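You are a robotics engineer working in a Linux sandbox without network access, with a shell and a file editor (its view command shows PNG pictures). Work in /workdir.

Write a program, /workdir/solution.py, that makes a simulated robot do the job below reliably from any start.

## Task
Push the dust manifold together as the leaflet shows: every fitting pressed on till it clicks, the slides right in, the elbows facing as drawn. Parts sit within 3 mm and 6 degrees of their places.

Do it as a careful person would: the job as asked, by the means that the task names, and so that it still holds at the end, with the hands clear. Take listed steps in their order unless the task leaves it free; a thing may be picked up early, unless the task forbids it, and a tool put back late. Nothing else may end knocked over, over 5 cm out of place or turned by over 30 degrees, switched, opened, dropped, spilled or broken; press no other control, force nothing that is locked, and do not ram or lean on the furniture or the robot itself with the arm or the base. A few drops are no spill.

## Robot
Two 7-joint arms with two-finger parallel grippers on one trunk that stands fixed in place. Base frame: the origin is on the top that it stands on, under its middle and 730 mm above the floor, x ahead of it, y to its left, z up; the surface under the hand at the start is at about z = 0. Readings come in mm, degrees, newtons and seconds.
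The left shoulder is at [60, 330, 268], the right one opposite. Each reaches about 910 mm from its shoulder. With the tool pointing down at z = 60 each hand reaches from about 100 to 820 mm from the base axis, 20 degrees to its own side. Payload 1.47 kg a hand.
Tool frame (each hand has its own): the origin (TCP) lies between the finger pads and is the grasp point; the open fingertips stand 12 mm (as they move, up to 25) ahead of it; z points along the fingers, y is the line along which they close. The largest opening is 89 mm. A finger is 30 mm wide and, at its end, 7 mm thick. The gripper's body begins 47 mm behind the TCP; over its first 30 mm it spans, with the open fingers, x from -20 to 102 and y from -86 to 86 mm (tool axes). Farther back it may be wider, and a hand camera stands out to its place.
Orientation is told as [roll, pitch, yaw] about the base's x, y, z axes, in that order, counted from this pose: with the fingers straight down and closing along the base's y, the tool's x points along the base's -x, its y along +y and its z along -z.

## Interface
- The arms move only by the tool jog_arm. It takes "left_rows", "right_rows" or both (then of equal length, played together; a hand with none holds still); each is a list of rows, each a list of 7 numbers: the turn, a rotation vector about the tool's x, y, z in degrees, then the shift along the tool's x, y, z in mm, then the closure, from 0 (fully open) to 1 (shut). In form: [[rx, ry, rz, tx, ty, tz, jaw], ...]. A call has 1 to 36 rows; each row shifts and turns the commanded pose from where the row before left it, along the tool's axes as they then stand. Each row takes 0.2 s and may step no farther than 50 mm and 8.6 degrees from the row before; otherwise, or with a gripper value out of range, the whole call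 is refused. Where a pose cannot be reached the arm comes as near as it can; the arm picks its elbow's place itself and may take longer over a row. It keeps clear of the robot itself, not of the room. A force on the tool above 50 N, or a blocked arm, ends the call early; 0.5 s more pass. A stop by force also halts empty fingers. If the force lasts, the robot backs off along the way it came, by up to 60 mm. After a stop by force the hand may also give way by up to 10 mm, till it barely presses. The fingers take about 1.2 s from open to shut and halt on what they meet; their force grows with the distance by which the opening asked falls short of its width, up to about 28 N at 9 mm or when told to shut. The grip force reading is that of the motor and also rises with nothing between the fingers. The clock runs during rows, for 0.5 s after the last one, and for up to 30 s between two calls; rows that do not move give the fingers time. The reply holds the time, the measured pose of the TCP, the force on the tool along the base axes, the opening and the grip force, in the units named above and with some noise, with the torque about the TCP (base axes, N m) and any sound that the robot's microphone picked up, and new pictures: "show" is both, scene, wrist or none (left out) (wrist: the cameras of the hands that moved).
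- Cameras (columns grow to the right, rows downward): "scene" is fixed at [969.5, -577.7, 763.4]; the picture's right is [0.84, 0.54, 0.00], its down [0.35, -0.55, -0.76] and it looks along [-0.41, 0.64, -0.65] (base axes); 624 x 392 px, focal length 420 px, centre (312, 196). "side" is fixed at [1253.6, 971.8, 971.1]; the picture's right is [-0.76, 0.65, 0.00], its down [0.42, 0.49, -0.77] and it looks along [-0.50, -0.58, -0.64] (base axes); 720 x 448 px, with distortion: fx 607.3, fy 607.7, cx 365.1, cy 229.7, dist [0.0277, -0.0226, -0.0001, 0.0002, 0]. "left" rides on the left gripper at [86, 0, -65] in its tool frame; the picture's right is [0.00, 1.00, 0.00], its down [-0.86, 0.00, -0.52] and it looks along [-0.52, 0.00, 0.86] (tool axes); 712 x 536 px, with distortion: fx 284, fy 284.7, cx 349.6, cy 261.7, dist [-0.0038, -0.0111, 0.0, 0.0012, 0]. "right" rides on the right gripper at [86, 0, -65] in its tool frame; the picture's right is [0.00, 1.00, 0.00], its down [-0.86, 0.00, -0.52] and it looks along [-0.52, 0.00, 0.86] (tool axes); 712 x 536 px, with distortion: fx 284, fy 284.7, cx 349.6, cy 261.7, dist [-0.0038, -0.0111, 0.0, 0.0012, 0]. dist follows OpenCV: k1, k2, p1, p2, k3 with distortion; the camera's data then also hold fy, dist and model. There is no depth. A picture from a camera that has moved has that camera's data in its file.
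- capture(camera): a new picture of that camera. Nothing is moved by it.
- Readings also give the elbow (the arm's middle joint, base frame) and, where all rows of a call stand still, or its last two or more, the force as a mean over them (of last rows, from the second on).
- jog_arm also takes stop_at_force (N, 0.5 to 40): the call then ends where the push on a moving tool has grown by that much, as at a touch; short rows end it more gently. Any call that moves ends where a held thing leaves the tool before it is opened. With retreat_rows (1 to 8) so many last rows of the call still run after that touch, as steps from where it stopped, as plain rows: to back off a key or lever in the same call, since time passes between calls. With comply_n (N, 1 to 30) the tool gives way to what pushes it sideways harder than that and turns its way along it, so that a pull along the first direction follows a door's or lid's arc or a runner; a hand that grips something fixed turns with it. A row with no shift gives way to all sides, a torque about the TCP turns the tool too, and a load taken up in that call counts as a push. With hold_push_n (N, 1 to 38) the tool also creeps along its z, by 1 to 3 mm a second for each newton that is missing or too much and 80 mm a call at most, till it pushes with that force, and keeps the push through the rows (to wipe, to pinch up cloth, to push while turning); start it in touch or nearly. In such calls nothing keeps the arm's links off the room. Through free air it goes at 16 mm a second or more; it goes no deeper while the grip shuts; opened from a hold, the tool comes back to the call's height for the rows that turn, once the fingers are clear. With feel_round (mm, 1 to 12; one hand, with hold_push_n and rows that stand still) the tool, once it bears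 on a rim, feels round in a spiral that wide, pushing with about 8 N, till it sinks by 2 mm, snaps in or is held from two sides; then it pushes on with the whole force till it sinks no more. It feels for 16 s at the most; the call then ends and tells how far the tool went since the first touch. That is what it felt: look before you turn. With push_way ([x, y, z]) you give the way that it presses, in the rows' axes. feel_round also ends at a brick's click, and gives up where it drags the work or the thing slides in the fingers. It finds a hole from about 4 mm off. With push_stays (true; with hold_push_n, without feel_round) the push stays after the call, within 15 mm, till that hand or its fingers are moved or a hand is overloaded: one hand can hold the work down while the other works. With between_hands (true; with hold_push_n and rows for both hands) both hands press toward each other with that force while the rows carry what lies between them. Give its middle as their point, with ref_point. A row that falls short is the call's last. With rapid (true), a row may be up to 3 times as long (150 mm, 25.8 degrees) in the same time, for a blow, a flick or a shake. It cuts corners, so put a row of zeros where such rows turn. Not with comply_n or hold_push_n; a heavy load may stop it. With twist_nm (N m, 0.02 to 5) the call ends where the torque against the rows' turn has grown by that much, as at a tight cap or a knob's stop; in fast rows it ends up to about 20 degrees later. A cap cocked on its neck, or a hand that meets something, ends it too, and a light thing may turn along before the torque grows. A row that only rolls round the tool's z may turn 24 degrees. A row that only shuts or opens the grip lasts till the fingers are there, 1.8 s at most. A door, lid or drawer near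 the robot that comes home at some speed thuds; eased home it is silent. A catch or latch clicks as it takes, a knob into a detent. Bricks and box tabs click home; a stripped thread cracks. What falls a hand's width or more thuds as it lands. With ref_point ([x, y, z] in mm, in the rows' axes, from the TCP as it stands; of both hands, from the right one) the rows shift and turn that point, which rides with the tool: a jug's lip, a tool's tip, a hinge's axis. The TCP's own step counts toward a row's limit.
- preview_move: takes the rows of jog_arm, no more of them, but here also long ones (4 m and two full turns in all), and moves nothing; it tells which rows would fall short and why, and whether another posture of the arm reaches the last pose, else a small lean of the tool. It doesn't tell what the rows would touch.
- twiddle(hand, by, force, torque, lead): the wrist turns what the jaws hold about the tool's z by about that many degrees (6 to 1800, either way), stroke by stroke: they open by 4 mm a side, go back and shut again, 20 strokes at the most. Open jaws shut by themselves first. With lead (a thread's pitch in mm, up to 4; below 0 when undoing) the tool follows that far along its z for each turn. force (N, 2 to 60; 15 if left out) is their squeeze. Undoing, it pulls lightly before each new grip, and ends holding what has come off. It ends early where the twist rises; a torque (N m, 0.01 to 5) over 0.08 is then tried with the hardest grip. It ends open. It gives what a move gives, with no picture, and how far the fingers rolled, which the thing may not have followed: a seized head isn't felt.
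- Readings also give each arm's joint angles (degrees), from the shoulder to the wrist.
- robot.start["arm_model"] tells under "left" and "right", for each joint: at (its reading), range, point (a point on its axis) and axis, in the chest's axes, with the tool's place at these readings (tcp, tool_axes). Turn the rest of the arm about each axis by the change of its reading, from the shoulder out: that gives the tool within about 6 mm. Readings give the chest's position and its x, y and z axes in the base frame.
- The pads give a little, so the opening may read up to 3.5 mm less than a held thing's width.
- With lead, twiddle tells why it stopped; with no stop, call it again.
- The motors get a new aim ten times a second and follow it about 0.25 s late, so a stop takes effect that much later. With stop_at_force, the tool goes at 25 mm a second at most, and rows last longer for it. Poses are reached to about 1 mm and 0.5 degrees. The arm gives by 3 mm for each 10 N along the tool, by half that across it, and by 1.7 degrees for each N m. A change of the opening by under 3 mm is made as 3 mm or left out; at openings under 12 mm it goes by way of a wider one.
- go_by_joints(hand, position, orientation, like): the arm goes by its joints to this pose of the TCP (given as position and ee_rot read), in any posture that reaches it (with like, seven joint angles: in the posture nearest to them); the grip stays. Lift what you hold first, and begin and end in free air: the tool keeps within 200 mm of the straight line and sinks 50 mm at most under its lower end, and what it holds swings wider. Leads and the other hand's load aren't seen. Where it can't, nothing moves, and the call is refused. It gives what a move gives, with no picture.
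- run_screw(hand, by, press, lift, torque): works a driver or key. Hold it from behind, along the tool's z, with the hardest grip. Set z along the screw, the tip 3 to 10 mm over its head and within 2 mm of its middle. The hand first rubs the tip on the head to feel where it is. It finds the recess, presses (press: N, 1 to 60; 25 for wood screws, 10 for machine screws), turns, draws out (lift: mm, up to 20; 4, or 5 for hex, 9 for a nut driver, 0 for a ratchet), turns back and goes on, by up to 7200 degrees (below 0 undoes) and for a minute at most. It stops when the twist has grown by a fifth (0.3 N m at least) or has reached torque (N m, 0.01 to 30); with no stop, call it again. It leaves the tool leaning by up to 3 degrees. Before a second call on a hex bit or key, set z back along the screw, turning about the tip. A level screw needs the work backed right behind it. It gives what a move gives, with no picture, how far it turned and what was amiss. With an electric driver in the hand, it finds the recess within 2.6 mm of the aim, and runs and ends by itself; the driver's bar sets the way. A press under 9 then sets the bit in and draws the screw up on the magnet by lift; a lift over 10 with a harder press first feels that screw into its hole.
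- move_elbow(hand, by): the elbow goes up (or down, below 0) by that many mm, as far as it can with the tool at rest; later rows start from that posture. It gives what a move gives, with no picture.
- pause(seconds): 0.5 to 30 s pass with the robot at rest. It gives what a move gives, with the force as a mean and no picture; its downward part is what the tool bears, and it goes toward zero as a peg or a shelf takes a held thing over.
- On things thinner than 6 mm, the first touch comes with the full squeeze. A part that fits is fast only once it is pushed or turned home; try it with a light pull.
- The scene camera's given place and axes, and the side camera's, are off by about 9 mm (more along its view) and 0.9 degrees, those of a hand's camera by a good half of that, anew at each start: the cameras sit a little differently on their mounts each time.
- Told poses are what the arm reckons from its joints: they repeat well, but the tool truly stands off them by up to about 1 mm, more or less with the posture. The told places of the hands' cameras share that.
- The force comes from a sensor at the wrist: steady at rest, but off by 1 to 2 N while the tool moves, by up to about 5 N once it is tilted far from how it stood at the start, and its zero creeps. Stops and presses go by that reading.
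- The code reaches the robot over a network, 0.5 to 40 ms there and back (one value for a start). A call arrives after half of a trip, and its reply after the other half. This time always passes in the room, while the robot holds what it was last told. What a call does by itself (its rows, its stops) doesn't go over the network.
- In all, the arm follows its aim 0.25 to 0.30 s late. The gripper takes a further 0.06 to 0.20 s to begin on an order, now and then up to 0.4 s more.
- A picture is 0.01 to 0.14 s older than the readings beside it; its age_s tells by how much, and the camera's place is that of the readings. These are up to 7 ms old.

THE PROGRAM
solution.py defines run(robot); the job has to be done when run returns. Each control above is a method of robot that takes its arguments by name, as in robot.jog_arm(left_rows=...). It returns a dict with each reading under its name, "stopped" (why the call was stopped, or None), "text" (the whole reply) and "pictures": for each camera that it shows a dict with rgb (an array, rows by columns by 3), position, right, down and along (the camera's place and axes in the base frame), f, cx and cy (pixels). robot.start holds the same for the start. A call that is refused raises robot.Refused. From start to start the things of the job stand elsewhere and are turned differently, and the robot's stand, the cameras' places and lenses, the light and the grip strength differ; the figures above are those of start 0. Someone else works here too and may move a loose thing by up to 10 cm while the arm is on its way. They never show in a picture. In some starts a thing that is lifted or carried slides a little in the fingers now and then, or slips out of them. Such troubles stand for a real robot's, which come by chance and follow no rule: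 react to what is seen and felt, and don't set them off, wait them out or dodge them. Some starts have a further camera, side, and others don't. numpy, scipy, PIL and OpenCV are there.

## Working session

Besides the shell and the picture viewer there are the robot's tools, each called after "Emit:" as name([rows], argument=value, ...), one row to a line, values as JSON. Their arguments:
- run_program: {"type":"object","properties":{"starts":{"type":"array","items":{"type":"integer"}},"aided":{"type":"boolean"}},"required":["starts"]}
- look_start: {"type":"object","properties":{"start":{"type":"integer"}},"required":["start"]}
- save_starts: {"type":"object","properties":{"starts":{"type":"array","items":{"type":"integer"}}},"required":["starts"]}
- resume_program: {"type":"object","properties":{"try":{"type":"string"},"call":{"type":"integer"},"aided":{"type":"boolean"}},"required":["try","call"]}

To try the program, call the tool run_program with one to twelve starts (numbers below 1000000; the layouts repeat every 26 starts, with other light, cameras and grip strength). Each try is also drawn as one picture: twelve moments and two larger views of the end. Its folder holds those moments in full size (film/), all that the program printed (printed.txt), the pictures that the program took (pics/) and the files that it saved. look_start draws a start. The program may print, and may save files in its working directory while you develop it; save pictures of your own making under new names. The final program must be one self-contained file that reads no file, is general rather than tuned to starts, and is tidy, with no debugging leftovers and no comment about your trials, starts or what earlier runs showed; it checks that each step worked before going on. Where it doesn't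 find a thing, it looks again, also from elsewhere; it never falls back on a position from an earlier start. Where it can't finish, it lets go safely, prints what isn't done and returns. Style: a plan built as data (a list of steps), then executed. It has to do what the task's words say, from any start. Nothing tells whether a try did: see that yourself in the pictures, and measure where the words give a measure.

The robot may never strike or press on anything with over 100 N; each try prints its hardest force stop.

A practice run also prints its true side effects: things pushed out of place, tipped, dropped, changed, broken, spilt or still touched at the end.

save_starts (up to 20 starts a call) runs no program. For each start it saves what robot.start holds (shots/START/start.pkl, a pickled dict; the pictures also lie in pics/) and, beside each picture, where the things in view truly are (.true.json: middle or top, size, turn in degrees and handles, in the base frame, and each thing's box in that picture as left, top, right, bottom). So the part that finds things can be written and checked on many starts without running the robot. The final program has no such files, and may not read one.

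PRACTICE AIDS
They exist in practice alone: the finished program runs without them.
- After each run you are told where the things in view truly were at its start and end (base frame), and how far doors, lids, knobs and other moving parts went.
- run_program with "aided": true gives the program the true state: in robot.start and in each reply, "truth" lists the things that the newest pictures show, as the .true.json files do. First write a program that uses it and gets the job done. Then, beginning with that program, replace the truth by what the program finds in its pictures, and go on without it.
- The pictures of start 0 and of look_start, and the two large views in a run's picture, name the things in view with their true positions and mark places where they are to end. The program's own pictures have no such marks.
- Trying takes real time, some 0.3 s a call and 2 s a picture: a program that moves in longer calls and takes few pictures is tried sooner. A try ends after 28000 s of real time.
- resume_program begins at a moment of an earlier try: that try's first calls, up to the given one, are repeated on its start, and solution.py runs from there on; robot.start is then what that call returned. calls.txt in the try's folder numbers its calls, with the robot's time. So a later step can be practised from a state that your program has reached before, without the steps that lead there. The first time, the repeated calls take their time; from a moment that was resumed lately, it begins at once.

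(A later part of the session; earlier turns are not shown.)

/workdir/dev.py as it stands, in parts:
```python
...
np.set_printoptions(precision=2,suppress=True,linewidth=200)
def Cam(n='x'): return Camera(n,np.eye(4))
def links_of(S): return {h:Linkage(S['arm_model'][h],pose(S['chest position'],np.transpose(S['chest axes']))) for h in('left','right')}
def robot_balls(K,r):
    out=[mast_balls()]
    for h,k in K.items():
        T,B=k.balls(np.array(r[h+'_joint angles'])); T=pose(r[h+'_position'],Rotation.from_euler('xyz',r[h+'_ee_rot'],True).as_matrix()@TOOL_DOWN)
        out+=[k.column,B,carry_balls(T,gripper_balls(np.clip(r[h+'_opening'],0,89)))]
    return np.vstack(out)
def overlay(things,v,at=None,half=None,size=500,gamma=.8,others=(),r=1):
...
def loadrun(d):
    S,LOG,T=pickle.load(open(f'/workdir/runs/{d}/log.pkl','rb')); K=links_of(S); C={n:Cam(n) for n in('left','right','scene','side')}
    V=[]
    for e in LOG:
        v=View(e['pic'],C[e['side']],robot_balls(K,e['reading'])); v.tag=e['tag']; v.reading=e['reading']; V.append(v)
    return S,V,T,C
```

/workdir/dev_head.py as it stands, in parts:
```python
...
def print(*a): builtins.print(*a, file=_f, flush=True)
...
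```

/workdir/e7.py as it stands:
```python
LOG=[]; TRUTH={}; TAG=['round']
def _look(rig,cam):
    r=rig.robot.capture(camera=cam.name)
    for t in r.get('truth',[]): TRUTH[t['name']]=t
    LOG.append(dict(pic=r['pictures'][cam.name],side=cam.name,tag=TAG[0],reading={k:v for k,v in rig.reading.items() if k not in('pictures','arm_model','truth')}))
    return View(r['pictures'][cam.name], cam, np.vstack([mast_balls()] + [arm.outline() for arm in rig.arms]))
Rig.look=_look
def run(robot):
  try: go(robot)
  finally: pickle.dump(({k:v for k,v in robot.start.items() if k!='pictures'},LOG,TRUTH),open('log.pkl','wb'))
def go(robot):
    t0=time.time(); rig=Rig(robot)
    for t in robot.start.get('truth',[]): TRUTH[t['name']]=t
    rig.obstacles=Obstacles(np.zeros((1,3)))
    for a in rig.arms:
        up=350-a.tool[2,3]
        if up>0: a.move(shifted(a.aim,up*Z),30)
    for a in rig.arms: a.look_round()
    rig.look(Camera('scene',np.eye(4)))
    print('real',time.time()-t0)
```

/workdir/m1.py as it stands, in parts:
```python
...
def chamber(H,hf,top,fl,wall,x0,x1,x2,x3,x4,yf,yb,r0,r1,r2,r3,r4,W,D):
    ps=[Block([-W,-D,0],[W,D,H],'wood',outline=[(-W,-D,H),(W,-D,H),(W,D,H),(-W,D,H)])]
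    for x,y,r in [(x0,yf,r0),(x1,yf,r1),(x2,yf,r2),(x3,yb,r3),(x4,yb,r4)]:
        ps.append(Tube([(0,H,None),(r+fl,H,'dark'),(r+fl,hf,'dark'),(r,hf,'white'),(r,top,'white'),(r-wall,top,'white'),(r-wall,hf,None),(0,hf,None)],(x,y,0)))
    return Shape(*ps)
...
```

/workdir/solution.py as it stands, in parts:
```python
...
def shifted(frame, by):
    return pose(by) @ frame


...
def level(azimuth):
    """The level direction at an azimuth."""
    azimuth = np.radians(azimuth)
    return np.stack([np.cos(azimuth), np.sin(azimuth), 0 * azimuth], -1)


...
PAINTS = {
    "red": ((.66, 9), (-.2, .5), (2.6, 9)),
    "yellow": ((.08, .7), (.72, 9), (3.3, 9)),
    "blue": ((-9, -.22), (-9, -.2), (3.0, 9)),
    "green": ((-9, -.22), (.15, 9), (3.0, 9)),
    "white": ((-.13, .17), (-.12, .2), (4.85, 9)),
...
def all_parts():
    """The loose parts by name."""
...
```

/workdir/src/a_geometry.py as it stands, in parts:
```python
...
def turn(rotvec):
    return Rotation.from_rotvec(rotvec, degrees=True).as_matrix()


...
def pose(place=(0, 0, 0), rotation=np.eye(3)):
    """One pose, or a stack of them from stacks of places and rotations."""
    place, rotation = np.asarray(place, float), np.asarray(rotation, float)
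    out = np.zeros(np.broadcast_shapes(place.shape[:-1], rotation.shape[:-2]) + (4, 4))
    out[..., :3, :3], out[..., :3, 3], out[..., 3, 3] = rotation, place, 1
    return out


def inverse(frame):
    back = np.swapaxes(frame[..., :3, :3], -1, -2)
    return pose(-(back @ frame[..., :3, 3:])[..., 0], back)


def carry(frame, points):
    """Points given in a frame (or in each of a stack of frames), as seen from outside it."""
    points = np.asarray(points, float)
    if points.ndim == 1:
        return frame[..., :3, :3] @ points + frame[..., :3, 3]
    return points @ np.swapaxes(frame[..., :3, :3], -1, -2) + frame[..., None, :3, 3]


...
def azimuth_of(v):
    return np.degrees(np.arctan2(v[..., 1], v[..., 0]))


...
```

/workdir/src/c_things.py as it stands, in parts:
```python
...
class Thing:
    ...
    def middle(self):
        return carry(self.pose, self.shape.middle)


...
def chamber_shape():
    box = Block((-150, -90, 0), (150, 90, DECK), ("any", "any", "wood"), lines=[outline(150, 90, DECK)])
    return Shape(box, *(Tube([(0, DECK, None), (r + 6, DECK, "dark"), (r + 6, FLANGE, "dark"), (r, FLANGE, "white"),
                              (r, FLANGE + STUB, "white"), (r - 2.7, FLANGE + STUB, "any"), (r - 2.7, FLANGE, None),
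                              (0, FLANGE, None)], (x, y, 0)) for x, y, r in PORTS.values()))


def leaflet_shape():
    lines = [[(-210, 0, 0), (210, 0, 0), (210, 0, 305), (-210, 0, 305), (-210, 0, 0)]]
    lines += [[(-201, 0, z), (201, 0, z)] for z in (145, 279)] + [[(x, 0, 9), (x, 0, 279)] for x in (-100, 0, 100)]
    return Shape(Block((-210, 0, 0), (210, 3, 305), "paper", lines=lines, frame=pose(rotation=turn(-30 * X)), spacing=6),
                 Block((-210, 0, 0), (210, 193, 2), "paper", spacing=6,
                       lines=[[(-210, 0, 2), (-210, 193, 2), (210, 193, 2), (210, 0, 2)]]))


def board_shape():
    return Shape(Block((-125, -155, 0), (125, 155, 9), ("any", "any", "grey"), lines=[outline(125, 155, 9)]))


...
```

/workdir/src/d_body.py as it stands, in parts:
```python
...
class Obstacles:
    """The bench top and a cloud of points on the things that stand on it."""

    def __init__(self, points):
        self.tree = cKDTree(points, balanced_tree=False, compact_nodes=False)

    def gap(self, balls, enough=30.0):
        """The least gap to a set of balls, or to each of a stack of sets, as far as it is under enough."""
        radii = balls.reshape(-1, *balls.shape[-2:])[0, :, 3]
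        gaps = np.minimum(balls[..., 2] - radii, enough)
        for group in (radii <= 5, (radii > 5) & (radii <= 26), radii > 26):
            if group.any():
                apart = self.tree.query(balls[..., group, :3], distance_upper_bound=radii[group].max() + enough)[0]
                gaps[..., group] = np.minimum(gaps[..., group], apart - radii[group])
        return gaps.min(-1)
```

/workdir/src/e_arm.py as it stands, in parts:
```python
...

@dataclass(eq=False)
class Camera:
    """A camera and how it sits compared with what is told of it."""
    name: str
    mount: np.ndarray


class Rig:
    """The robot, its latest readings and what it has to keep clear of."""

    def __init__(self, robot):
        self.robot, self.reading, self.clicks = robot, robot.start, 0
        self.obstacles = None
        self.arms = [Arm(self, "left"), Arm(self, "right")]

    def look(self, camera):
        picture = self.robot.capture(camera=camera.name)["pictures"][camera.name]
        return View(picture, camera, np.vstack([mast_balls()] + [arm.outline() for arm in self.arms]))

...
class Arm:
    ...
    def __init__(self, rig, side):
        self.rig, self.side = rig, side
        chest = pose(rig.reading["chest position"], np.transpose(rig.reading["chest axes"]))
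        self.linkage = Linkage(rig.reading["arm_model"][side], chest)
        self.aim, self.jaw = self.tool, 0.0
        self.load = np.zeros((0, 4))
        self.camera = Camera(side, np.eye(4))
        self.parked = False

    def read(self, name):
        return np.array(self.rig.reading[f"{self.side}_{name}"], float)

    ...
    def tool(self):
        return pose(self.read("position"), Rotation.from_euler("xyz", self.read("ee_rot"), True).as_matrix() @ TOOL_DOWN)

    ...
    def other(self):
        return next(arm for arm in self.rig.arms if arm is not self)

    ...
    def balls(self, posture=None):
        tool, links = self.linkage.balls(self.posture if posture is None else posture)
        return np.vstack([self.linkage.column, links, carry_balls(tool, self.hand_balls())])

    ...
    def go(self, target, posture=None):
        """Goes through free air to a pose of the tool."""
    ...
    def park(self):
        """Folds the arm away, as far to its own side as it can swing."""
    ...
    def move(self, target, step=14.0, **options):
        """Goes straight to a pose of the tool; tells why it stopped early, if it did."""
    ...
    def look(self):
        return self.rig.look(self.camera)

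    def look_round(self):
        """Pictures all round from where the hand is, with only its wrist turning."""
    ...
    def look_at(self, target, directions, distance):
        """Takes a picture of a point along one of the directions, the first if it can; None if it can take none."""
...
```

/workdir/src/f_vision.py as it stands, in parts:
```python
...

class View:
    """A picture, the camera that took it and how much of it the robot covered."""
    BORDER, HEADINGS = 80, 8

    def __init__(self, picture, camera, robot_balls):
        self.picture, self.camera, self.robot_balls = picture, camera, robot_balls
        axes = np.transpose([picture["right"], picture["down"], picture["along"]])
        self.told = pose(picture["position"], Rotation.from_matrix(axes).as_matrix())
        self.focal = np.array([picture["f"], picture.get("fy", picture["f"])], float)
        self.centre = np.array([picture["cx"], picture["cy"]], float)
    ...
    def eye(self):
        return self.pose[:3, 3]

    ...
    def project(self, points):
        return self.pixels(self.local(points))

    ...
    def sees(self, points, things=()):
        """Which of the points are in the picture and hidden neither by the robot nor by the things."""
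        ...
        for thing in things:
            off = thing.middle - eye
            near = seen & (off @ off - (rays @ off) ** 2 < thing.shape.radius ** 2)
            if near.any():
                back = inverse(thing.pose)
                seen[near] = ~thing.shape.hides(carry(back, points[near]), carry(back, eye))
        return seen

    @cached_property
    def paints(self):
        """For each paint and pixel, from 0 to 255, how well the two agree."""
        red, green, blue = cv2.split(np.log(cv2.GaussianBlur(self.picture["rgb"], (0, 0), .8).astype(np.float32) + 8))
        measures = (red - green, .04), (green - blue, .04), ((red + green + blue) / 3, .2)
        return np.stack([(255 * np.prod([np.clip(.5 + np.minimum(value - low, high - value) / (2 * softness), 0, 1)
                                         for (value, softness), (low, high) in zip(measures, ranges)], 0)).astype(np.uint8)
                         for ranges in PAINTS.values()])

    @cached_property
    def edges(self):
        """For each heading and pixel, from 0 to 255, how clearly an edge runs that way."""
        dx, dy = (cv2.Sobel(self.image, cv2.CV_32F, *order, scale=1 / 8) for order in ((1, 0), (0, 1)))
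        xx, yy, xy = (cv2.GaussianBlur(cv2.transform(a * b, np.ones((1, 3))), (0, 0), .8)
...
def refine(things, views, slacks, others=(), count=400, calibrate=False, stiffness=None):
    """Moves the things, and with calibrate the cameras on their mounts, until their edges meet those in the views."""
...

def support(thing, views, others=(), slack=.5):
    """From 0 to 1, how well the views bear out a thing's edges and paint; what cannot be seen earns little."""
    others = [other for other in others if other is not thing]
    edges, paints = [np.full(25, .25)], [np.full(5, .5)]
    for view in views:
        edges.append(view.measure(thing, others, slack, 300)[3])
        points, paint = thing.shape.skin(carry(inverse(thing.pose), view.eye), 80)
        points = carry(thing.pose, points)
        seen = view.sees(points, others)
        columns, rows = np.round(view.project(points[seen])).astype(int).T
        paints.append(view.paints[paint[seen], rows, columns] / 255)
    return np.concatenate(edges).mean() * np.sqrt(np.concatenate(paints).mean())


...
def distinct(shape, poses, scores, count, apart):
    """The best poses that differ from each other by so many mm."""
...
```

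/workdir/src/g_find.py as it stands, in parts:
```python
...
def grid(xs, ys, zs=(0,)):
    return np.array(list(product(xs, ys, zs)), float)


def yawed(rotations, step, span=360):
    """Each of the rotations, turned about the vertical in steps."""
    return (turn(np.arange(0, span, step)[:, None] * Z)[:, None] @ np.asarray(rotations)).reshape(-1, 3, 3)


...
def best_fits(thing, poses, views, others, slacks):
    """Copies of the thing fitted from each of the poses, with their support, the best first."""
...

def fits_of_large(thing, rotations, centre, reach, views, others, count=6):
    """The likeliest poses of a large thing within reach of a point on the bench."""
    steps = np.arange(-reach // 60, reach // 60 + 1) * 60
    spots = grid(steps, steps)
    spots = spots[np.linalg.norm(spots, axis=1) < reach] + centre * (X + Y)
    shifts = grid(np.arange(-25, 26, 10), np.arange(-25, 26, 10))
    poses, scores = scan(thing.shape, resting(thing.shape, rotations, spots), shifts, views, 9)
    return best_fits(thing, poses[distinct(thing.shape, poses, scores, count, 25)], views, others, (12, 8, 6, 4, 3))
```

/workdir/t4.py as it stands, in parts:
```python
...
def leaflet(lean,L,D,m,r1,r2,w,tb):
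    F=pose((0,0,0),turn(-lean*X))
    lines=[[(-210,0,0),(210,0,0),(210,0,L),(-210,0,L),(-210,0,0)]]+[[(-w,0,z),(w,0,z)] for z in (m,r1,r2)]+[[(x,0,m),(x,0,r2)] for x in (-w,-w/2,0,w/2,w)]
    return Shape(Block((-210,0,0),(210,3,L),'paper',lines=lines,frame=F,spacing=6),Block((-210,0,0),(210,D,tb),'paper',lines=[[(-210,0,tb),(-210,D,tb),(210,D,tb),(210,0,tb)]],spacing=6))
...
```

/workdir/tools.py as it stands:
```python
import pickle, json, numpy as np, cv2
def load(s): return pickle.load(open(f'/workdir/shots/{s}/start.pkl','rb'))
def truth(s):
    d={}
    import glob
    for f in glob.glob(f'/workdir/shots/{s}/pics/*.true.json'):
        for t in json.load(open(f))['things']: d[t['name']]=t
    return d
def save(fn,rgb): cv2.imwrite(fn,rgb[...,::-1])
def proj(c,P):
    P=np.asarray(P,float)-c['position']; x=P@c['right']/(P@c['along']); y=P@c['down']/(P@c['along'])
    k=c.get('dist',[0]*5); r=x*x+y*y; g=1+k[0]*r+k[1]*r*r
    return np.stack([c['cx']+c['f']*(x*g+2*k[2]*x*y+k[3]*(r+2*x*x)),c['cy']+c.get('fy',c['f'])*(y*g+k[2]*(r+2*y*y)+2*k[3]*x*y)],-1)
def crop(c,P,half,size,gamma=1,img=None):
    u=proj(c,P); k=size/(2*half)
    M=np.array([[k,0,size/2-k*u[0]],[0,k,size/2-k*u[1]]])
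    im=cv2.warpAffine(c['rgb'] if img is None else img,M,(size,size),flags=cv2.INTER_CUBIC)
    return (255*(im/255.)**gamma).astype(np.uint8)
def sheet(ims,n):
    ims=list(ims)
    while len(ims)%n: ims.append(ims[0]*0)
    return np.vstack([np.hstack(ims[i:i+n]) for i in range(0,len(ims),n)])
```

View /workdir/v/a.png

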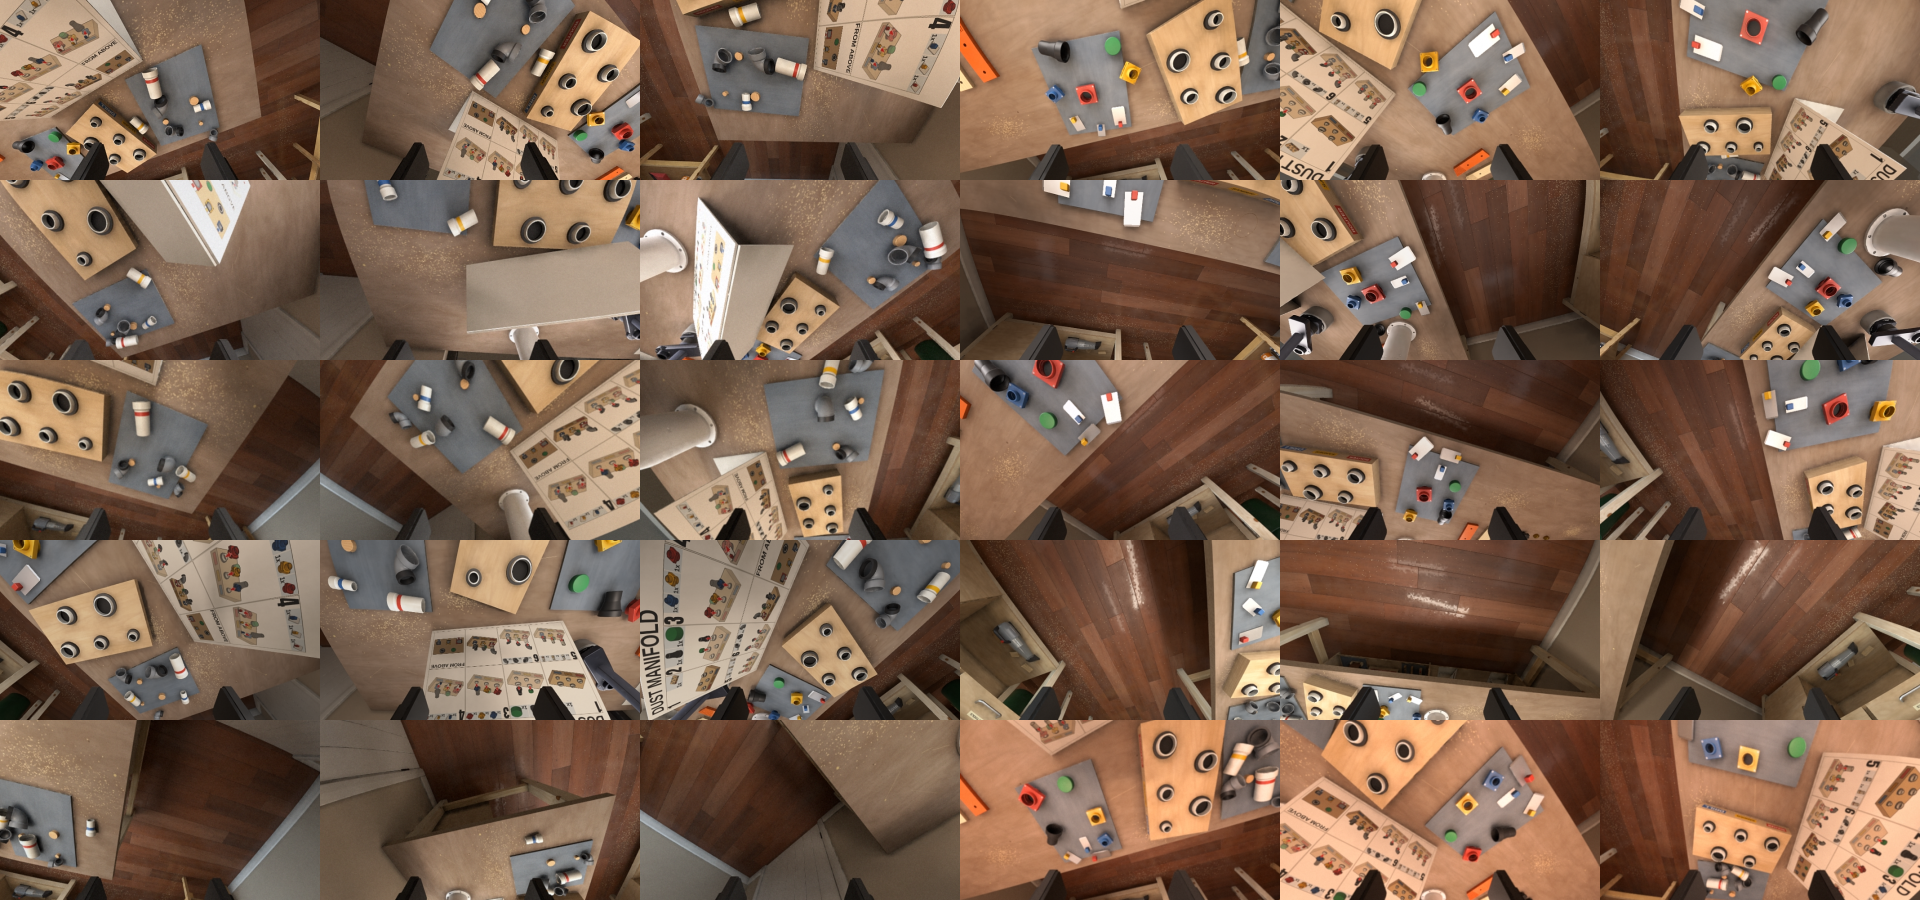

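```bash
cd /workdir && export OMP_NUM_THREADS=1 OPENBLAS_NUM_THREADS=1; cat > t8.py <<'E'
from dev import *
import sys
ch=Thing('c',chamber_shape()); lf=Thing('l',leaflet_shape()); bd=Thing('b',board_shape())
ims=[]
for s in (7,9,22,23,25,11)[int(sys.argv[1])::2]:
    S,V,T,C=loadrun(f'012_start{s}'); t=time.time(); H=V[:-1]; sc=V[-1]
    f=fits_of_large(ch,yawed([np.eye(3)],6),np.array([450,80,0]),450,[sc],[]); c0=f[0][1]; tc=T['dust manifold chamber']
    f=fits_of_large(ch,yawed([np.eye(3)],6),np.array([450,80,0]),450,H,[]); c=f[0][1]
    msg='%4d ch %.2f %.2f'%(s,f[0][0],max([0]+[a for a,b in f if np.abs(b.pose-c.pose)[:3].max()>10 or b.pose[:3,0]@c.pose[:3,0]<.9])),(c.middle-tc['centre'])[:2].round(),round((azimuth_of(c.pose[:3,0])-tc['yaw']+180)%360-180)
    sc.camera.mount=inverse(sc.told)@c.pose@inverse(c0.pose)@sc.told
    refine([c],V,(4,3,2,1.5,1),calibrate=True); msg+=((c.middle-tc['centre'])[:2].round(1),'%.1fs'%(time.time()-t))
    f=fits_of_large(lf,yawed([np.eye(3),turn(-110.5*X)],5),c.middle,420,V,[c],12); l=f[0][1]; tl=T.get('manifold leaflet')
    msg+='lf %.2f %.2f'%(f[0][0],max([0]+[a for a,b in f if np.abs(b.pose-l.pose)[:3].max()>20])),(l.middle-tl['centre'])[:2].round() if tl else l.middle.round(),round(azimuth_of(l.pose[:3,0])),l.pose[2,2].round(1)
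    f=fits_of_large(bd,yawed([np.eye(3)],6,180),c.middle,520,V,[c,l],10); bs=[]
    for a,b in f:
        if all(np.linalg.norm(b.middle-x.middle)>240 for x in bs) and len(bs)<3: bs.append(b); msg+=('b %.2f'%a,)
    print(*msg,'%.1fs'%(time.time()-t),flush=True); ims+=[overlay([c,l]+bs[:2],v,size=400,r=0)[:250] for v in (V[0],V[2],V[4],V[5],V[6])]
save(f'v/s{sys.argv[1]}.png',sheet(ims,5))
E
python3 t8.py 0 & python3 t8.py 1; wait
```

```text
   9 ch 0.41 0.29 [-2. -4.] 0 [-1.6 -0.9] 2.2s lf 0.42 0.28 [-4. -1.] 60 -0.4 b 0.44 b 0.38 7.0s
   7 ch 0.61 0.32 [-1.  2.] 0 [0.2 0.2] 2.1s lf 0.52 0.40 [222. 291. 132.] 90 1.0 b 0.53 b 0.41 7.1s
  23 ch 0.46 0.29 [ 1. -1.] 1 [-0.5 -1.3] 2.4s lf 0.63 0.46 [ 0. -2.] 50 1.0 b 0.54 b 0.48 7.3s
  22 ch 0.59 0.35 [-0.  3.] 0 [-0.6  1.1] 2.5s lf 0.53 0.43 [168.  17. 132.] 92 1.0 b 0.59 b 0.48 7.6s
  25 ch 0.60 0.30 [-1. -0.] 0 [ 0.7 -1.8] 2.4s lf 0.35 0.25 [ 2. -0.] 92 1.0 b 0.38 b 0.33 7.2s
  11 ch 0.48 0.33 [-0. -3.] 0 [ 0.5 -0.4] 2.6s lf 0.53 0.36 [ 2. -0.] 92 1.0 b 0.44 b 0.43 7.9s
```

```bash
cd /workdir && export OMP_NUM_THREADS=1 OPENBLAS_NUM_THREADS=1; cat > t9.py <<'E'
from dev import *
import sys
ch=Thing('c',chamber_shape()); bd=Thing('b',board_shape())
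for s in sorted(map(int,os.listdir('shots'))):
    S=load(s); T=truth(s); K=links_of(S); out=[]
    tb=[T[n] for n in('blast gate board','pipe fitting board') if n in T]; tc=T['dust manifold chamber']
    for h in('left','right'):
        v=View(S['pictures'][h],Cam(),robot_balls(K,S))
        for ts,half,z in ((tb,(110,140),9),([tc],(135,75),55)):
            if not ts: continue
            P=np.vstack([carry(pose([*t['centre'][:2],0],turn((t['yaw']+(90 if z==9 else 0))*Z)),grid(np.linspace(-half[0],half[0],20),np.linspace(-half[1],half[1],20),[z])) for t in ts]); P=P[v.sees(P)]
            if len(P)<150: continue
            u=np.round(v.project(P)).astype(int); L=np.log(v.picture['rgb'][u[:,1],u[:,0]]+8.)
            out.append('%s%s %.2f %.2f %.1f'%(h[0],'B' if z==9 else 'C',np.median(L[:,0]-L[:,1]),np.median(L[:,1]-L[:,2]),np.median(L.mean(1))))
        L=np.log(v.picture['rgb'][505:530,200:500].reshape(-1,3)+8.); out.append('%sW %.2f %.2f %.1f'%(h[0],np.median(L[:,0]-L[:,1]),np.median(L[:,1]-L[:,2]),np.median(L.mean(1))))
    print(s,' | '.join(out))
E
python3 t9.py
```

```text
0 lB 0.01 0.00 4.7 | lC 0.22 0.29 5.0 | lW 0.19 0.24 4.4 | rB 0.02 0.00 4.6 | rC 0.24 0.31 5.0 | rW 0.00 0.00 5.6
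1 lB 0.03 0.01 5.1 | lC 0.24 0.30 5.3 | lW 0.03 0.00 5.5 | rB 0.03 -0.01 5.0 | rC 0.23 0.30 5.2 | rW 0.16 0.18 4.4
2 lB 0.04 0.02 4.8 | lC 0.25 0.31 5.2 | lW 0.17 0.18 4.7 | rB 0.02 0.01 4.5 | rC 0.25 0.34 5.0 | rW 0.03 0.01 5.5
3 lC 0.24 0.31 5.2 | lW 0.00 0.00 5.6 | rC 0.24 0.31 5.1 | rW 0.03 -0.01 5.5
4 lB 0.02 -0.01 4.6 | lC 0.23 0.29 5.1 | lW 0.05 0.03 5.5 | rB 0.04 0.00 4.7 | rC 0.23 0.29 5.1 | rW 0.19 0.25 4.8
5 lB -0.06 -0.04 4.7 | lC 0.15 0.25 5.1 | lW 0.00 0.01 5.5 | rB -0.02 -0.04 4.6 | rC 0.19 0.26 5.0 | rW 0.03 0.01 5.5
6 lC 0.18 0.27 5.1 | lW 0.13 0.19 4.7 | rB 0.02 0.02 4.9 | rC 0.21 0.30 5.0 | rW 0.17 0.27 4.5
7 lC 0.22 0.31 5.1 | lW 0.03 0.02 5.5 | rB 0.05 0.04 4.9 | rC 0.24 0.33 5.1 | rW 0.21 0.27 4.3
8 lB 0.02 0.02 4.6 | lC 0.21 0.29 5.1 | lW 0.18 0.23 4.6 | rC 0.20 0.29 5.0 | rW 0.03 -0.00 5.5
9 lC 0.21 0.28 5.1 | lW 0.11 0.11 4.8 | rC 0.23 0.30 5.0 | rW 0.19 0.18 4.5
10 lC 0.26 0.35 5.1 | lW 0.19 0.25 4.6 | rC 0.23 0.29 5.0 | rW 0.04 -0.02 5.4
11 lC 0.19 0.29 5.1 | lW 0.13 0.21 4.6 | rC 0.24 0.35 5.1 | rW 0.00 0.00 5.6
12 lB -0.01 0.00 4.6 | lC 0.20 0.30 5.0 | lW 0.00 -0.01 5.5 | rB 0.03 0.03 4.6 | rC 0.24 0.33 5.1 | rW 0.16 0.24 5.0
13 lC 0.13 0.27 5.1 | lW 0.11 0.22 4.6 | rC 0.24 0.33 4.7 | rW 0.03 0.03 5.5
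14 lB 0.06 0.02 4.8 | lC 0.28 0.32 5.2 | lW 0.19 0.20 4.6 | rB 0.01 -0.01 4.9 | rC 0.17 0.30 5.3 | rW 0.14 0.20 5.1
15 lC 0.22 0.31 5.0 | lW 0.17 0.23 4.5 | rC 0.24 0.34 4.9 | rW 0.00 0.02 5.6
16 lC 0.15 0.27 5.1 | lW 0.09 0.19 4.7 | rC 0.20 0.31 5.0 | rW -0.00 0.01 5.4
17 lC 0.22 0.31 5.3 | lW 0.16 0.22 4.6 | rC 0.29 0.40 5.1 | rW 0.00 0.05 5.6
18 lB 0.05 0.02 5.2 | lC 0.15 0.30 5.3 | lW 0.20 0.24 4.8 | rB 0.01 0.02 4.8 | rC 0.20 0.31 5.0 | rW 0.19 0.29 4.3
19 lB 0.01 0.00 5.1 | lC 0.19 0.25 5.2 | lW 0.12 0.13 4.8 | rB -0.04 -0.05 4.9 | rC 0.15 0.23 5.1 | rW 0.11 0.15 4.3
20 lC 0.22 0.33 5.3 | lW 0.15 0.21 4.7 | rC 0.25 0.33 5.1 | rW 0.17 0.19 4.4
21 lC 0.18 0.26 5.2 | lW 0.14 0.19 4.6 | rC 0.21 0.29 4.8 | rW -0.00 -0.03 5.5
22 lC 0.21 0.31 5.1 | lW 0.15 0.21 4.7 | rW 0.21 0.26 4.5
23 lC 0.18 0.26 5.1 | lW 0.12 0.14 4.5 | rW 0.16 0.21 4.8
24 lC 0.18 0.29 5.2 | lW 0.05 0.06 5.4 | rC 0.25 0.32 5.2 | rW 0.15 0.13 5.3
25 lW 0.15 0.19 4.7 | rB 0.16 0.08 4.9 | rC 0.34 0.37 5.2 | rW 0.34 0.36 4.3
26 lB 0.01 0.02 4.4 | lC 0.25 0.35 4.7 | lW 0.03 0.02 5.4 | rB 0.05 0.02 4.6 | rC 0.28 0.36 4.9 | rW 0.00 0.00 5.6
35 lC 0.29 0.37 4.7 | lW 0.07 0.05 5.3 | rC 0.28 0.36 5.1 | rW 0.23 0.20 4.6
49 lC 0.20 0.30 5.3 | lW 0.05 0.11 4.9 | rW 0.09 0.14 4.6
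50 lC 0.18 0.29 5.2 | lW 0.04 0.06 5.4 | rC 0.13 0.27 5.3 | rW 0.12 0.18 4.8
61 lC 0.25 0.35 4.7 | lW 0.09 0.12 4.3 | rW 0.04 0.03 5.3
75 lC 0.18 0.30 5.1 | lW -0.02 0.00 5.5 | rW 0.13 0.12 4.8
76 lC 0.18 0.24 5.3 | lW 0.18 0.22 4.6 | rC 0.17 0.23 5.3 | rW 0.07 0.04 5.5
1000 lB -0.01 -0.03 4.7 | lC 0.20 0.27 5.1 | lW 0.15 0.17 4.5 | rB -0.01 -0.07 4.6 | rC 0.20 0.24 5.0 | rW 0.13 0.15 4.9
2001 lW 0.07 0.07 4.8 | rB 0.05 0.05 4.5 | rC 0.24 0.35 4.7 | rW 0.03 0.03 5.4
3002 lB -0.02 -0.01 4.6 | lC 0.19 0.29 5.0 | lW -0.00 -0.01 5.4 | rB -0.02 -0.02 4.7 | rC 0.19 0.27 5.1 | rW 0.12 0.18 5.0
```

```bash
cd /workdir && python3 - <<'E'
p='src/d_body.py'; s=open(p).read()
s=s.replace('''    """The bench top and a cloud of points on the things that stand on it."""

    def __init__(self, points):
        self.tree = cKDTree(points, balanced_tree=False, compact_nodes=False)
''','''    """Everything below a floor, and a cloud of points on the things that stand above it."""

    def __init__(self, things, floor=0.0):
        points = np.vstack([floor * Z] + [carry(thing.pose, thing.shape.cloud) for thing in things])
        self.floor, self.tree = floor, cKDTree(points[points[:, 2] >= floor], balanced_tree=False, compact_nodes=False)
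''').replace("gaps = np.minimum(balls[..., 2] - radii, enough)","gaps = np.minimum(balls[..., 2] - radii - self.floor, enough)")
open(p,'w').write(s)
p='src/e_arm.py'; s=open(p).read()
s=s.replace('''@dataclass(eq=False)
class Camera:
    """A camera and how it sits compared with what is told of it."""
    name: str
    mount: np.ndarray


''','').replace("Camera(side, np.eye(4))","Camera(side)").replace("        self.obstacles = None\n","        self.obstacles = Obstacles([])\n")
open(p,'w').write(s)
p='src/f_vision.py'; s=open(p).read()
s=s.replace('''class View:
''','''class Camera:
    """A camera, how it sits compared with what is told of it, and its colour cast."""

    def __init__(self, name):
        self.name, self.mount, self.cast = name, np.eye(4), np.zeros(2)


class View:
''')
s=s.replace('''    @cached_property
    def paints(self):
        """For each paint and pixel, from 0 to 255, how well the two agree."""
        red, green, blue = cv2.split(np.log(cv2.GaussianBlur(self.picture["rgb"], (0, 0), .8).astype(np.float32) + 8))
        measures = (red - green, .04), (green - blue, .04), ((red + green + blue) / 3, .2)
''','''    def tones(self):
        """The three measures by which paints are told apart, for each pixel."""
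        red, green, blue = cv2.split(np.log(cv2.GaussianBlur(self.picture["rgb"], (0, 0), .8).astype(np.float32) + 8))
        return red - green - float(self.camera.cast[0]), green - blue - float(self.camera.cast[1]), (red + green + blue) / 3

    def forget_maps(self):
        self.cue_maps = {}
        self.__dict__.pop("paints", None)

    @cached_property
    def paints(self):
        """For each paint and pixel, from 0 to 255, how well the two agree."""
        measures = list(zip(self.tones(), (.04, .04, .2)))
''')
s=s.replace('''def support(''','''def balance(views, things):
    """Takes out each camera's colour cast, by the bare wood and the grey boards."""
    for camera in {view.camera for view in views}:
        casts = [np.zeros((20, 2))]
        for view in (view for view in views if view.camera is camera):
            tones = np.dstack(view.tones()[:2])
            for thing, (name, tone) in product(things, (("wood", (.21, .29)), ("grey", (0, -.01)))):
                points = carry(thing.pose, thing.shape.points[thing.shape.paints == list(PAINTS).index(name)][::20])
                columns, rows = np.round(view.project(points[view.sees(points, things)])).astype(int).T
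                casts.append(tones[rows, columns] - tone)
            view.forget_maps()
        camera.cast = camera.cast + np.median(np.vstack(casts), 0)


def support(''')
open(p,'w').write(s)
s=open('dev.py').read().replace("def Cam(n='x'): return Camera(n,np.eye(4))","def Cam(n='x'): return Camera(n)"); open('dev.py','w').write(s)
E
cat > src/h_bench.py <<'E'


def slanted(azimuth, *choices):
    """Directions of view that lean from straight down by so many degrees, toward an azimuth changed by so many."""
    return [level(azimuth + change) * np.tan(np.radians(lean)) - Z for lean, change in choices]


class Bench:
    """What stands where, as far as the cameras have shown it."""

    def __init__(self, rig):
        self.rig = rig
        self.chamber, self.leaflet = Thing("chamber", chamber_shape()), Thing("leaflet", leaflet_shape())
        self.boards, self.pegs = [], []
        self.parts = all_parts()

    @property
    def fixtures(self):
        return [self.chamber, self.leaflet, *self.boards, *self.pegs]

    def find_chamber(self, views, near, reach):
        sureness, fit = fits_of_large(self.chamber, yawed([np.eye(3)], 6), near, reach, views, [])[0]
        if sureness > .33 or self.chamber.pose is None:
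            self.chamber.pose = fit.pose
        return sureness > .33

    def find_leaflet_and_boards(self, views):
        stances = yawed([np.eye(3), turn(-110.5 * X)], 5)
        known = [] if self.leaflet.pose is None else [self.leaflet.pose]
        self.leaflet.pose = fits_of_large(self.leaflet, stances, self.chamber.middle, 420, views, [self.chamber], known)[0][1].pose
        known, self.boards = [board.pose for board in self.boards], []
        for sureness, fit in fits_of_large(Thing("board", board_shape()), yawed([np.eye(3)], 6, 180), self.chamber.middle, 560,
                                           views, [self.chamber, self.leaflet], known):
            if sureness > .25 and all(np.linalg.norm(fit.middle - board.middle) > 240 for board in self.boards):
                self.boards = (self.boards + [fit])[:2]

    def first_look(self):
        """Finds the large things while the arms stay where they are, since nothing is known yet of what is near them."""
        for arm in self.rig.arms:
            if arm.tool[2, 3] < 345:
                arm.move(shifted(arm.aim, (350 - arm.tool[2, 3]) * Z), step=30)
        views = [view for arm in self.rig.arms for view in arm.look_round()]
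        scene = self.rig.look(Camera("scene"))
        self.find_chamber([scene], 450 * X, 560)
        from_scene = self.chamber.pose
        if self.find_chamber(views, self.chamber.middle, 130):
            scene.camera.mount = inverse(scene.told) @ self.chamber.pose @ inverse(from_scene) @ scene.told
            refine([self.chamber], views + [scene], (4, 3, 2, 1.5, 1), calibrate=True)
        balance(views + [scene], [self.chamber])
        self.find_leaflet_and_boards(views + [scene])
        self.rig.obstacles = Obstacles([self.leaflet], floor=95)
        return views + [scene]

    def nearest_arms(self, point):
        return sorted(self.rig.arms, key=lambda arm: np.linalg.norm(arm.linkage.shoulder - point))

    def tour(self):
        """Pictures of the chamber from both hands, and of each board and what lies round it from four sides."""
        views = []
        for arm in self.rig.arms:
            arm.other.park()
            for board in self.boards:
                if self.nearest_arms(board.middle)[0] is arm:
                    views += [arm.look_at(board.middle, slanted(azimuth_of(board.pose[:3, 0]) + side, (28, 0), (28, 25), (28, -25),
                                                                (15, 0), (3, 0), (40, 180)), 330) for side in (0, 90, 180, 270)]
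            ahead = azimuth_of(self.chamber.middle - arm.linkage.shoulder)
            views += [arm.look_at(self.chamber.middle, slanted(ahead + side, (25, 0), (25, 40), (25, -40), (45, 0), (50, -side / 2),
                                                               (55, -side)), 210) for side in (-110, 0, 110)]
        return [view for view in views if view]
E
python3 - <<'E'
p='/workdir/src/g_find.py'; s=open(p).read()
s=s.replace('views, others, count=6):\n    """The likeliest poses of a large thing within reach of a point on the bench."""','views, others, known=()):\n    """The likeliest poses of a large thing within reach of a point on the bench, with those thought of before."""')
s=s.replace("return best_fits(thing, poses[distinct(thing.shape, poses, scores, count, 25)], views, others, (12, 8, 6, 4, 3))","return best_fits(thing, [*known, *poses[distinct(thing.shape, poses, scores, 10, 25)]], views, others, (12, 8, 6, 4, 3))")
open(p,'w').write(s)
s=open('/workdir/e7.py').read()
s=s[:s.index('def go(robot)')]+'''def go(robot):
    t0=time.time(); rig=Rig(robot)
    for t in robot.start.get('truth',[]): TRUTH[t['name']]=t
    b=Bench(rig); b.first_look(); print([(t.name,t.middle) for t in b.fixtures],time.time()-t0)
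    TAG[0]='tour'; print(len(b.tour()),'views',time.time()-t0)
'''
open('/workdir/e7.py','w').write(s)
E
cat src/*.py dev_head.py e7.py > solution.py
```

```text
(no output)
```

Emit:
run_program(starts=[113,121,127,128], aided=true)

```text
start 113: the program ran to its end; ended at 67 s after 45 calls; force stops 0; side effects: none; picture: runs/013_start113/film.png
truly, at the start (base frame, mm): dust manifold chamber middle [409.0, 51.0, 39.0], turned 48.0 degrees; red gate slide middle [370.0, -241.0, 20.0], turned -126.0 degrees; yellow gate slide middle [223.0, -367.0, 20.0], turned 133.0 degrees; blue gate slide middle [291.0, -256.0, 20.0], turned 46.0 degrees; red blast gate middle [221.0, -189.0, 31.0], turned 46.0 degrees; large riser pipe middle [823.0, 277.0, 30.0], turned 34.0 degrees; large pipe elbow middle [753.0, 249.0, 29.0], turned 152.0 degrees; yellow blast gate middle [257.0, -113.0, 31.0], turned -144.0 degrees; medium riser pipe middle [530.0, 249.0, 26.0], turned -33.0 degrees; medium pipe elbow middle [724.0, 159.0, 26.0], turned 96.0 degrees; blue blast gate middle [156.0, -131.0, 31.0], turned -180.0 degrees; small riser pipe middle [702.0, 334.0, 24.0], turned -103.0 degrees; small pipe elbow middle [857.0, 214.0, 23.0], turned 178.0 degrees; green blanking cap middle [179.0, -314.0, 19.0], turned 39.0 degrees; vacuum hose adaptor middle [32.0, -227.0, 23.0], turned -118.0 degrees; manifold leaflet middle [206.0, 208.0, 99.0], turned 59.0 degrees
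truly, at the end (base frame, mm): dust manifold chamber middle [409.0, 51.0, 39.0], turned 48.0 degrees; red gate slide middle [370.0, -241.0, 20.0], turned -126.0 degrees; yellow gate slide middle [223.0, -367.0, 20.0], turned 133.0 degrees; blue gate slide middle [291.0, -256.0, 20.0], turned 46.0 degrees; red blast gate middle [221.0, -189.0, 31.0], turned 46.0 degrees; large riser pipe middle [823.0, 277.0, 30.0], turned 34.0 degrees; large pipe elbow middle [753.0, 249.0, 29.0], turned 152.0 degrees; yellow blast gate middle [257.0, -113.0, 31.0], turned -144.0 degrees; medium riser pipe middle [530.0, 249.0, 26.0], turned -33.0 degrees; medium pipe elbow middle [724.0, 159.0, 26.0], turned 96.0 degrees; blue blast gate middle [156.0, -131.0, 31.0], turned -180.0 degrees; small riser pipe middle [702.0, 334.0, 24.0], turned -103.0 degrees; small pipe elbow middle [857.0, 214.0, 23.0], turned 178.0 degrees; green blanking cap middle [179.0, -314.0, 19.0], turned 39.0 degrees; vacuum hose adaptor middle [32.0, -227.0, 23.0], turned -118.0 degrees; manifold leaflet middle [206.0, 208.0, 99.0], turned 59.0 degrees

start 121: the program ran to its end; ended at 65 s after 44 calls; force stops 0; side effects: none; picture: runs/013_start121/film.png
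truly, at the start (base frame, mm): dust manifold chamber middle [420.0, -21.0, 39.0], turned 90.0 degrees; red gate slide middle [558.0, -247.0, 20.0], turned -158.0 degrees; yellow gate slide middle [607.0, -432.0, 20.0], turned -157.0 degrees; blue gate slide middle [580.0, -364.0, 20.0], turned -92.0 degrees; red blast gate middle [460.0, -343.0, 31.0], turned 93.0 degrees; large riser pipe middle [561.0, 248.0, 30.0], turned -33.0 degrees; large pipe elbow middle [498.0, 380.0, 29.0], turned -6.0 degrees; yellow blast gate middle [456.0, -258.0, 31.0], turned 93.0 degrees; medium riser pipe middle [436.0, 197.0, 27.0], turned -62.0 degrees; medium pipe elbow middle [534.0, 190.0, 27.0], turned 45.0 degrees; blue blast gate middle [436.0, -421.0, 31.0], turned 118.0 degrees; small riser pipe middle [410.0, 287.0, 24.0], turned -27.0 degrees; small pipe elbow middle [586.0, 398.0, 23.0], turned 79.0 degrees; green blanking cap middle [389.0, -246.0, 19.0], turned -26.0 degrees; vacuum hose adaptor middle [328.0, -425.0, 31.0], turned 88.0 degrees; pipe fitting board middle [459.0, 291.0, 11.0], turned 92.0 degrees
truly, at the end (base frame, mm): dust manifold chamber middle [420.0, -21.0, 39.0], turned 90.0 degrees; red gate slide middle [558.0, -247.0, 20.0], turned -158.0 degrees; yellow gate slide middle [607.0, -432.0, 20.0], turned -157.0 degrees; blue gate slide middle [580.0, -364.0, 20.0], turned -92.0 degrees; red blast gate middle [460.0, -343.0, 31.0], turned 93.0 degrees; large riser pipe middle [561.0, 248.0, 30.0], turned -33.0 degrees; large pipe elbow middle [498.0, 380.0, 29.0], turned -6.0 degrees; yellow blast gate middle [456.0, -258.0, 31.0], turned 93.0 degrees; medium riser pipe middle [436.0, 197.0, 27.0], turned -62.0 degrees; medium pipe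 elbow middle [534.0, 190.0, 27.0], turned 45.0 degrees; blue blast gate middle [436.0, -421.0, 31.0], turned 118.0 degrees; small riser pipe middle [410.0, 287.0, 24.0], turned -27.0 degrees; small pipe elbow middle [586.0, 398.0, 23.0], turned 79.0 degrees; green blanking cap middle [389.0, -246.0, 19.0], turned -26.0 degrees; vacuum hose adaptor middle [328.0, -425.0, 31.0], turned 88.0 degrees; manifold leaflet middle [174.0, -1.0, 133.0], turned 86.0 degrees

start 127: the program ran to its end; ended at 72 s after 46 calls; force stops 0; side effects: none; picture: runs/013_start127/film.png
truly, at the start (base frame, mm): dust manifold chamber middle [436.0, -2.0, 39.0], turned 118.0 degrees; red gate slide middle [360.0, -204.0, 20.0], turned 45.0 degrees; yellow gate slide middle [228.0, -334.0, 20.0], turned 111.0 degrees; blue gate slide middle [295.0, -278.0, 20.0], turned 175.0 degrees; red blast gate middle [33.0, -191.0, 27.0], turned -5.0 degrees; large riser pipe middle [511.0, 283.0, 31.0], turned 130.0 degrees; large pipe elbow middle [563.0, 214.0, 29.0], turned -21.0 degrees; yellow blast gate middle [273.0, -175.0, 31.0], turned 75.0 degrees; medium riser pipe middle [728.0, 152.0, 27.0], turned -33.0 degrees; medium pipe elbow middle [614.0, 98.0, 26.0], turned -33.0 degrees; blue blast gate middle [140.0, -270.0, 31.0], turned 43.0 degrees; small riser pipe middle [664.0, 366.0, 24.0], turned 134.0 degrees; small pipe elbow middle [823.0, 292.0, 14.0], turned 105.0 degrees; green blanking cap middle [221.0, -83.0, 19.0], turned 18.0 degrees; vacuum hose adaptor middle [112.0, -126.0, 31.0], turned -39.0 degrees; manifold leaflet middle [209.0, 212.0, 133.0], turned 50.0 degrees
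truly, at the end (base frame, mm): dust manifold chamber middle [436.0, -2.0, 39.0], turned 118.0 degrees; red gate slide middle [360.0, -204.0, 20.0], turned 45.0 degrees; yellow gate slide middle [228.0, -334.0, 20.0], turned 111.0 degrees; blue gate slide middle [295.0, -278.0, 20.0], turned 175.0 degrees; red blast gate middle [33.0, -191.0, 27.0], turned -5.0 degrees; large riser pipe middle [511.0, 283.0, 31.0], turned 130.0 degrees; large pipe elbow middle [563.0, 214.0, 29.0], turned -21.0 degrees; yellow blast gate middle [273.0, -175.0, 31.0], turned 75.0 degrees; medium riser pipe middle [728.0, 152.0, 27.0], turned -33.0 degrees; medium pipe elbow middle [614.0, 98.0, 26.0], turned -33.0 degrees; blue blast gate middle [140.0, -270.0, 31.0], turned 43.0 degrees; small riser pipe middle [664.0, 366.0, 24.0], turned 134.0 degrees; small pipe elbow middle [823.0, 292.0, 14.0], turned 105.0 degrees; green blanking cap middle [221.0, -83.0, 19.0], turned 18.0 degrees; vacuum hose adaptor middle [112.0, -126.0, 31.0], turned -39.0 degrees; blast gate board middle [230.0, -194.0, 5.0], turned 45.0 degrees

start 128: the program ran to its end; ended at 76 s after 46 calls; force stops 0; side effects: none; picture: runs/013_start128/film.png
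truly, at the start (base frame, mm): dust manifold chamber middle [416.0, -46.0, 39.0], turned 132.0 degrees; red gate slide middle [635.0, -130.0, 20.0], turned 134.0 degrees; yellow gate slide middle [798.0, -231.0, 20.0], turned 69.0 degrees; blue gate slide middle [702.0, -175.0, 20.0], turned -30.0 degrees; red blast gate middle [634.0, -254.0, 31.0], turned -159.0 degrees; large riser pipe middle [8.0, 146.0, 30.0], turned -120.0 degrees; large pipe elbow middle [209.0, 146.0, 29.0], turned 87.0 degrees; yellow blast gate middle [541.0, -206.0, 31.0], turned 134.0 degrees; medium riser pipe middle [208.0, 45.0, 26.0], turned -150.0 degrees; medium pipe elbow middle [288.0, 151.0, 26.0], turned 165.0 degrees; blue blast gate middle [557.0, -351.0, 31.0], turned -172.0 degrees; small riser pipe middle [100.0, 19.0, 19.0], turned -59.0 degrees; small pipe elbow middle [190.0, 316.0, 23.0], turned -38.0 degrees; green blanking cap middle [481.0, -291.0, 19.0], turned 169.0 degrees; vacuum hose adaptor middle [568.0, -426.0, 28.0], turned 176.0 degrees; manifold leaflet middle [263.0, -303.0, 133.0], turned 133.0 degrees
truly, at the end (base frame, mm): dust manifold chamber middle [416.0, -46.0, 39.0], turned 132.0 degrees; red gate slide middle [635.0, -130.0, 20.0], turned 134.0 degrees; yellow gate slide middle [798.0, -231.0, 20.0], turned 69.0 degrees; blue gate slide middle [702.0, -175.0, 20.0], turned -30.0 degrees; red blast gate middle [634.0, -254.0, 31.0], turned -159.0 degrees; large riser pipe middle [8.0, 146.0, 30.0], turned -120.0 degrees; large pipe elbow middle [209.0, 146.0, 29.0], turned 87.0 degrees; yellow blast gate middle [541.0, -206.0, 31.0], turned 134.0 degrees; medium riser pipe middle [208.0, 45.0, 26.0], turned -150.0 degrees; medium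 pipe elbow middle [288.0, 151.0, 26.0], turned 165.0 degrees; blue blast gate middle [557.0, -351.0, 31.0], turned -172.0 degrees; small riser pipe middle [100.0, 19.0, 19.0], turned -59.0 degrees; small pipe elbow middle [190.0, 316.0, 23.0], turned -38.0 degrees; green blanking cap middle [481.0, -291.0, 19.0], turned 169.0 degrees; vacuum hose adaptor middle [568.0, -426.0, 28.0], turned 176.0 degrees; manifold leaflet middle [263.0, -303.0, 133.0], turned 133.0 degrees
```

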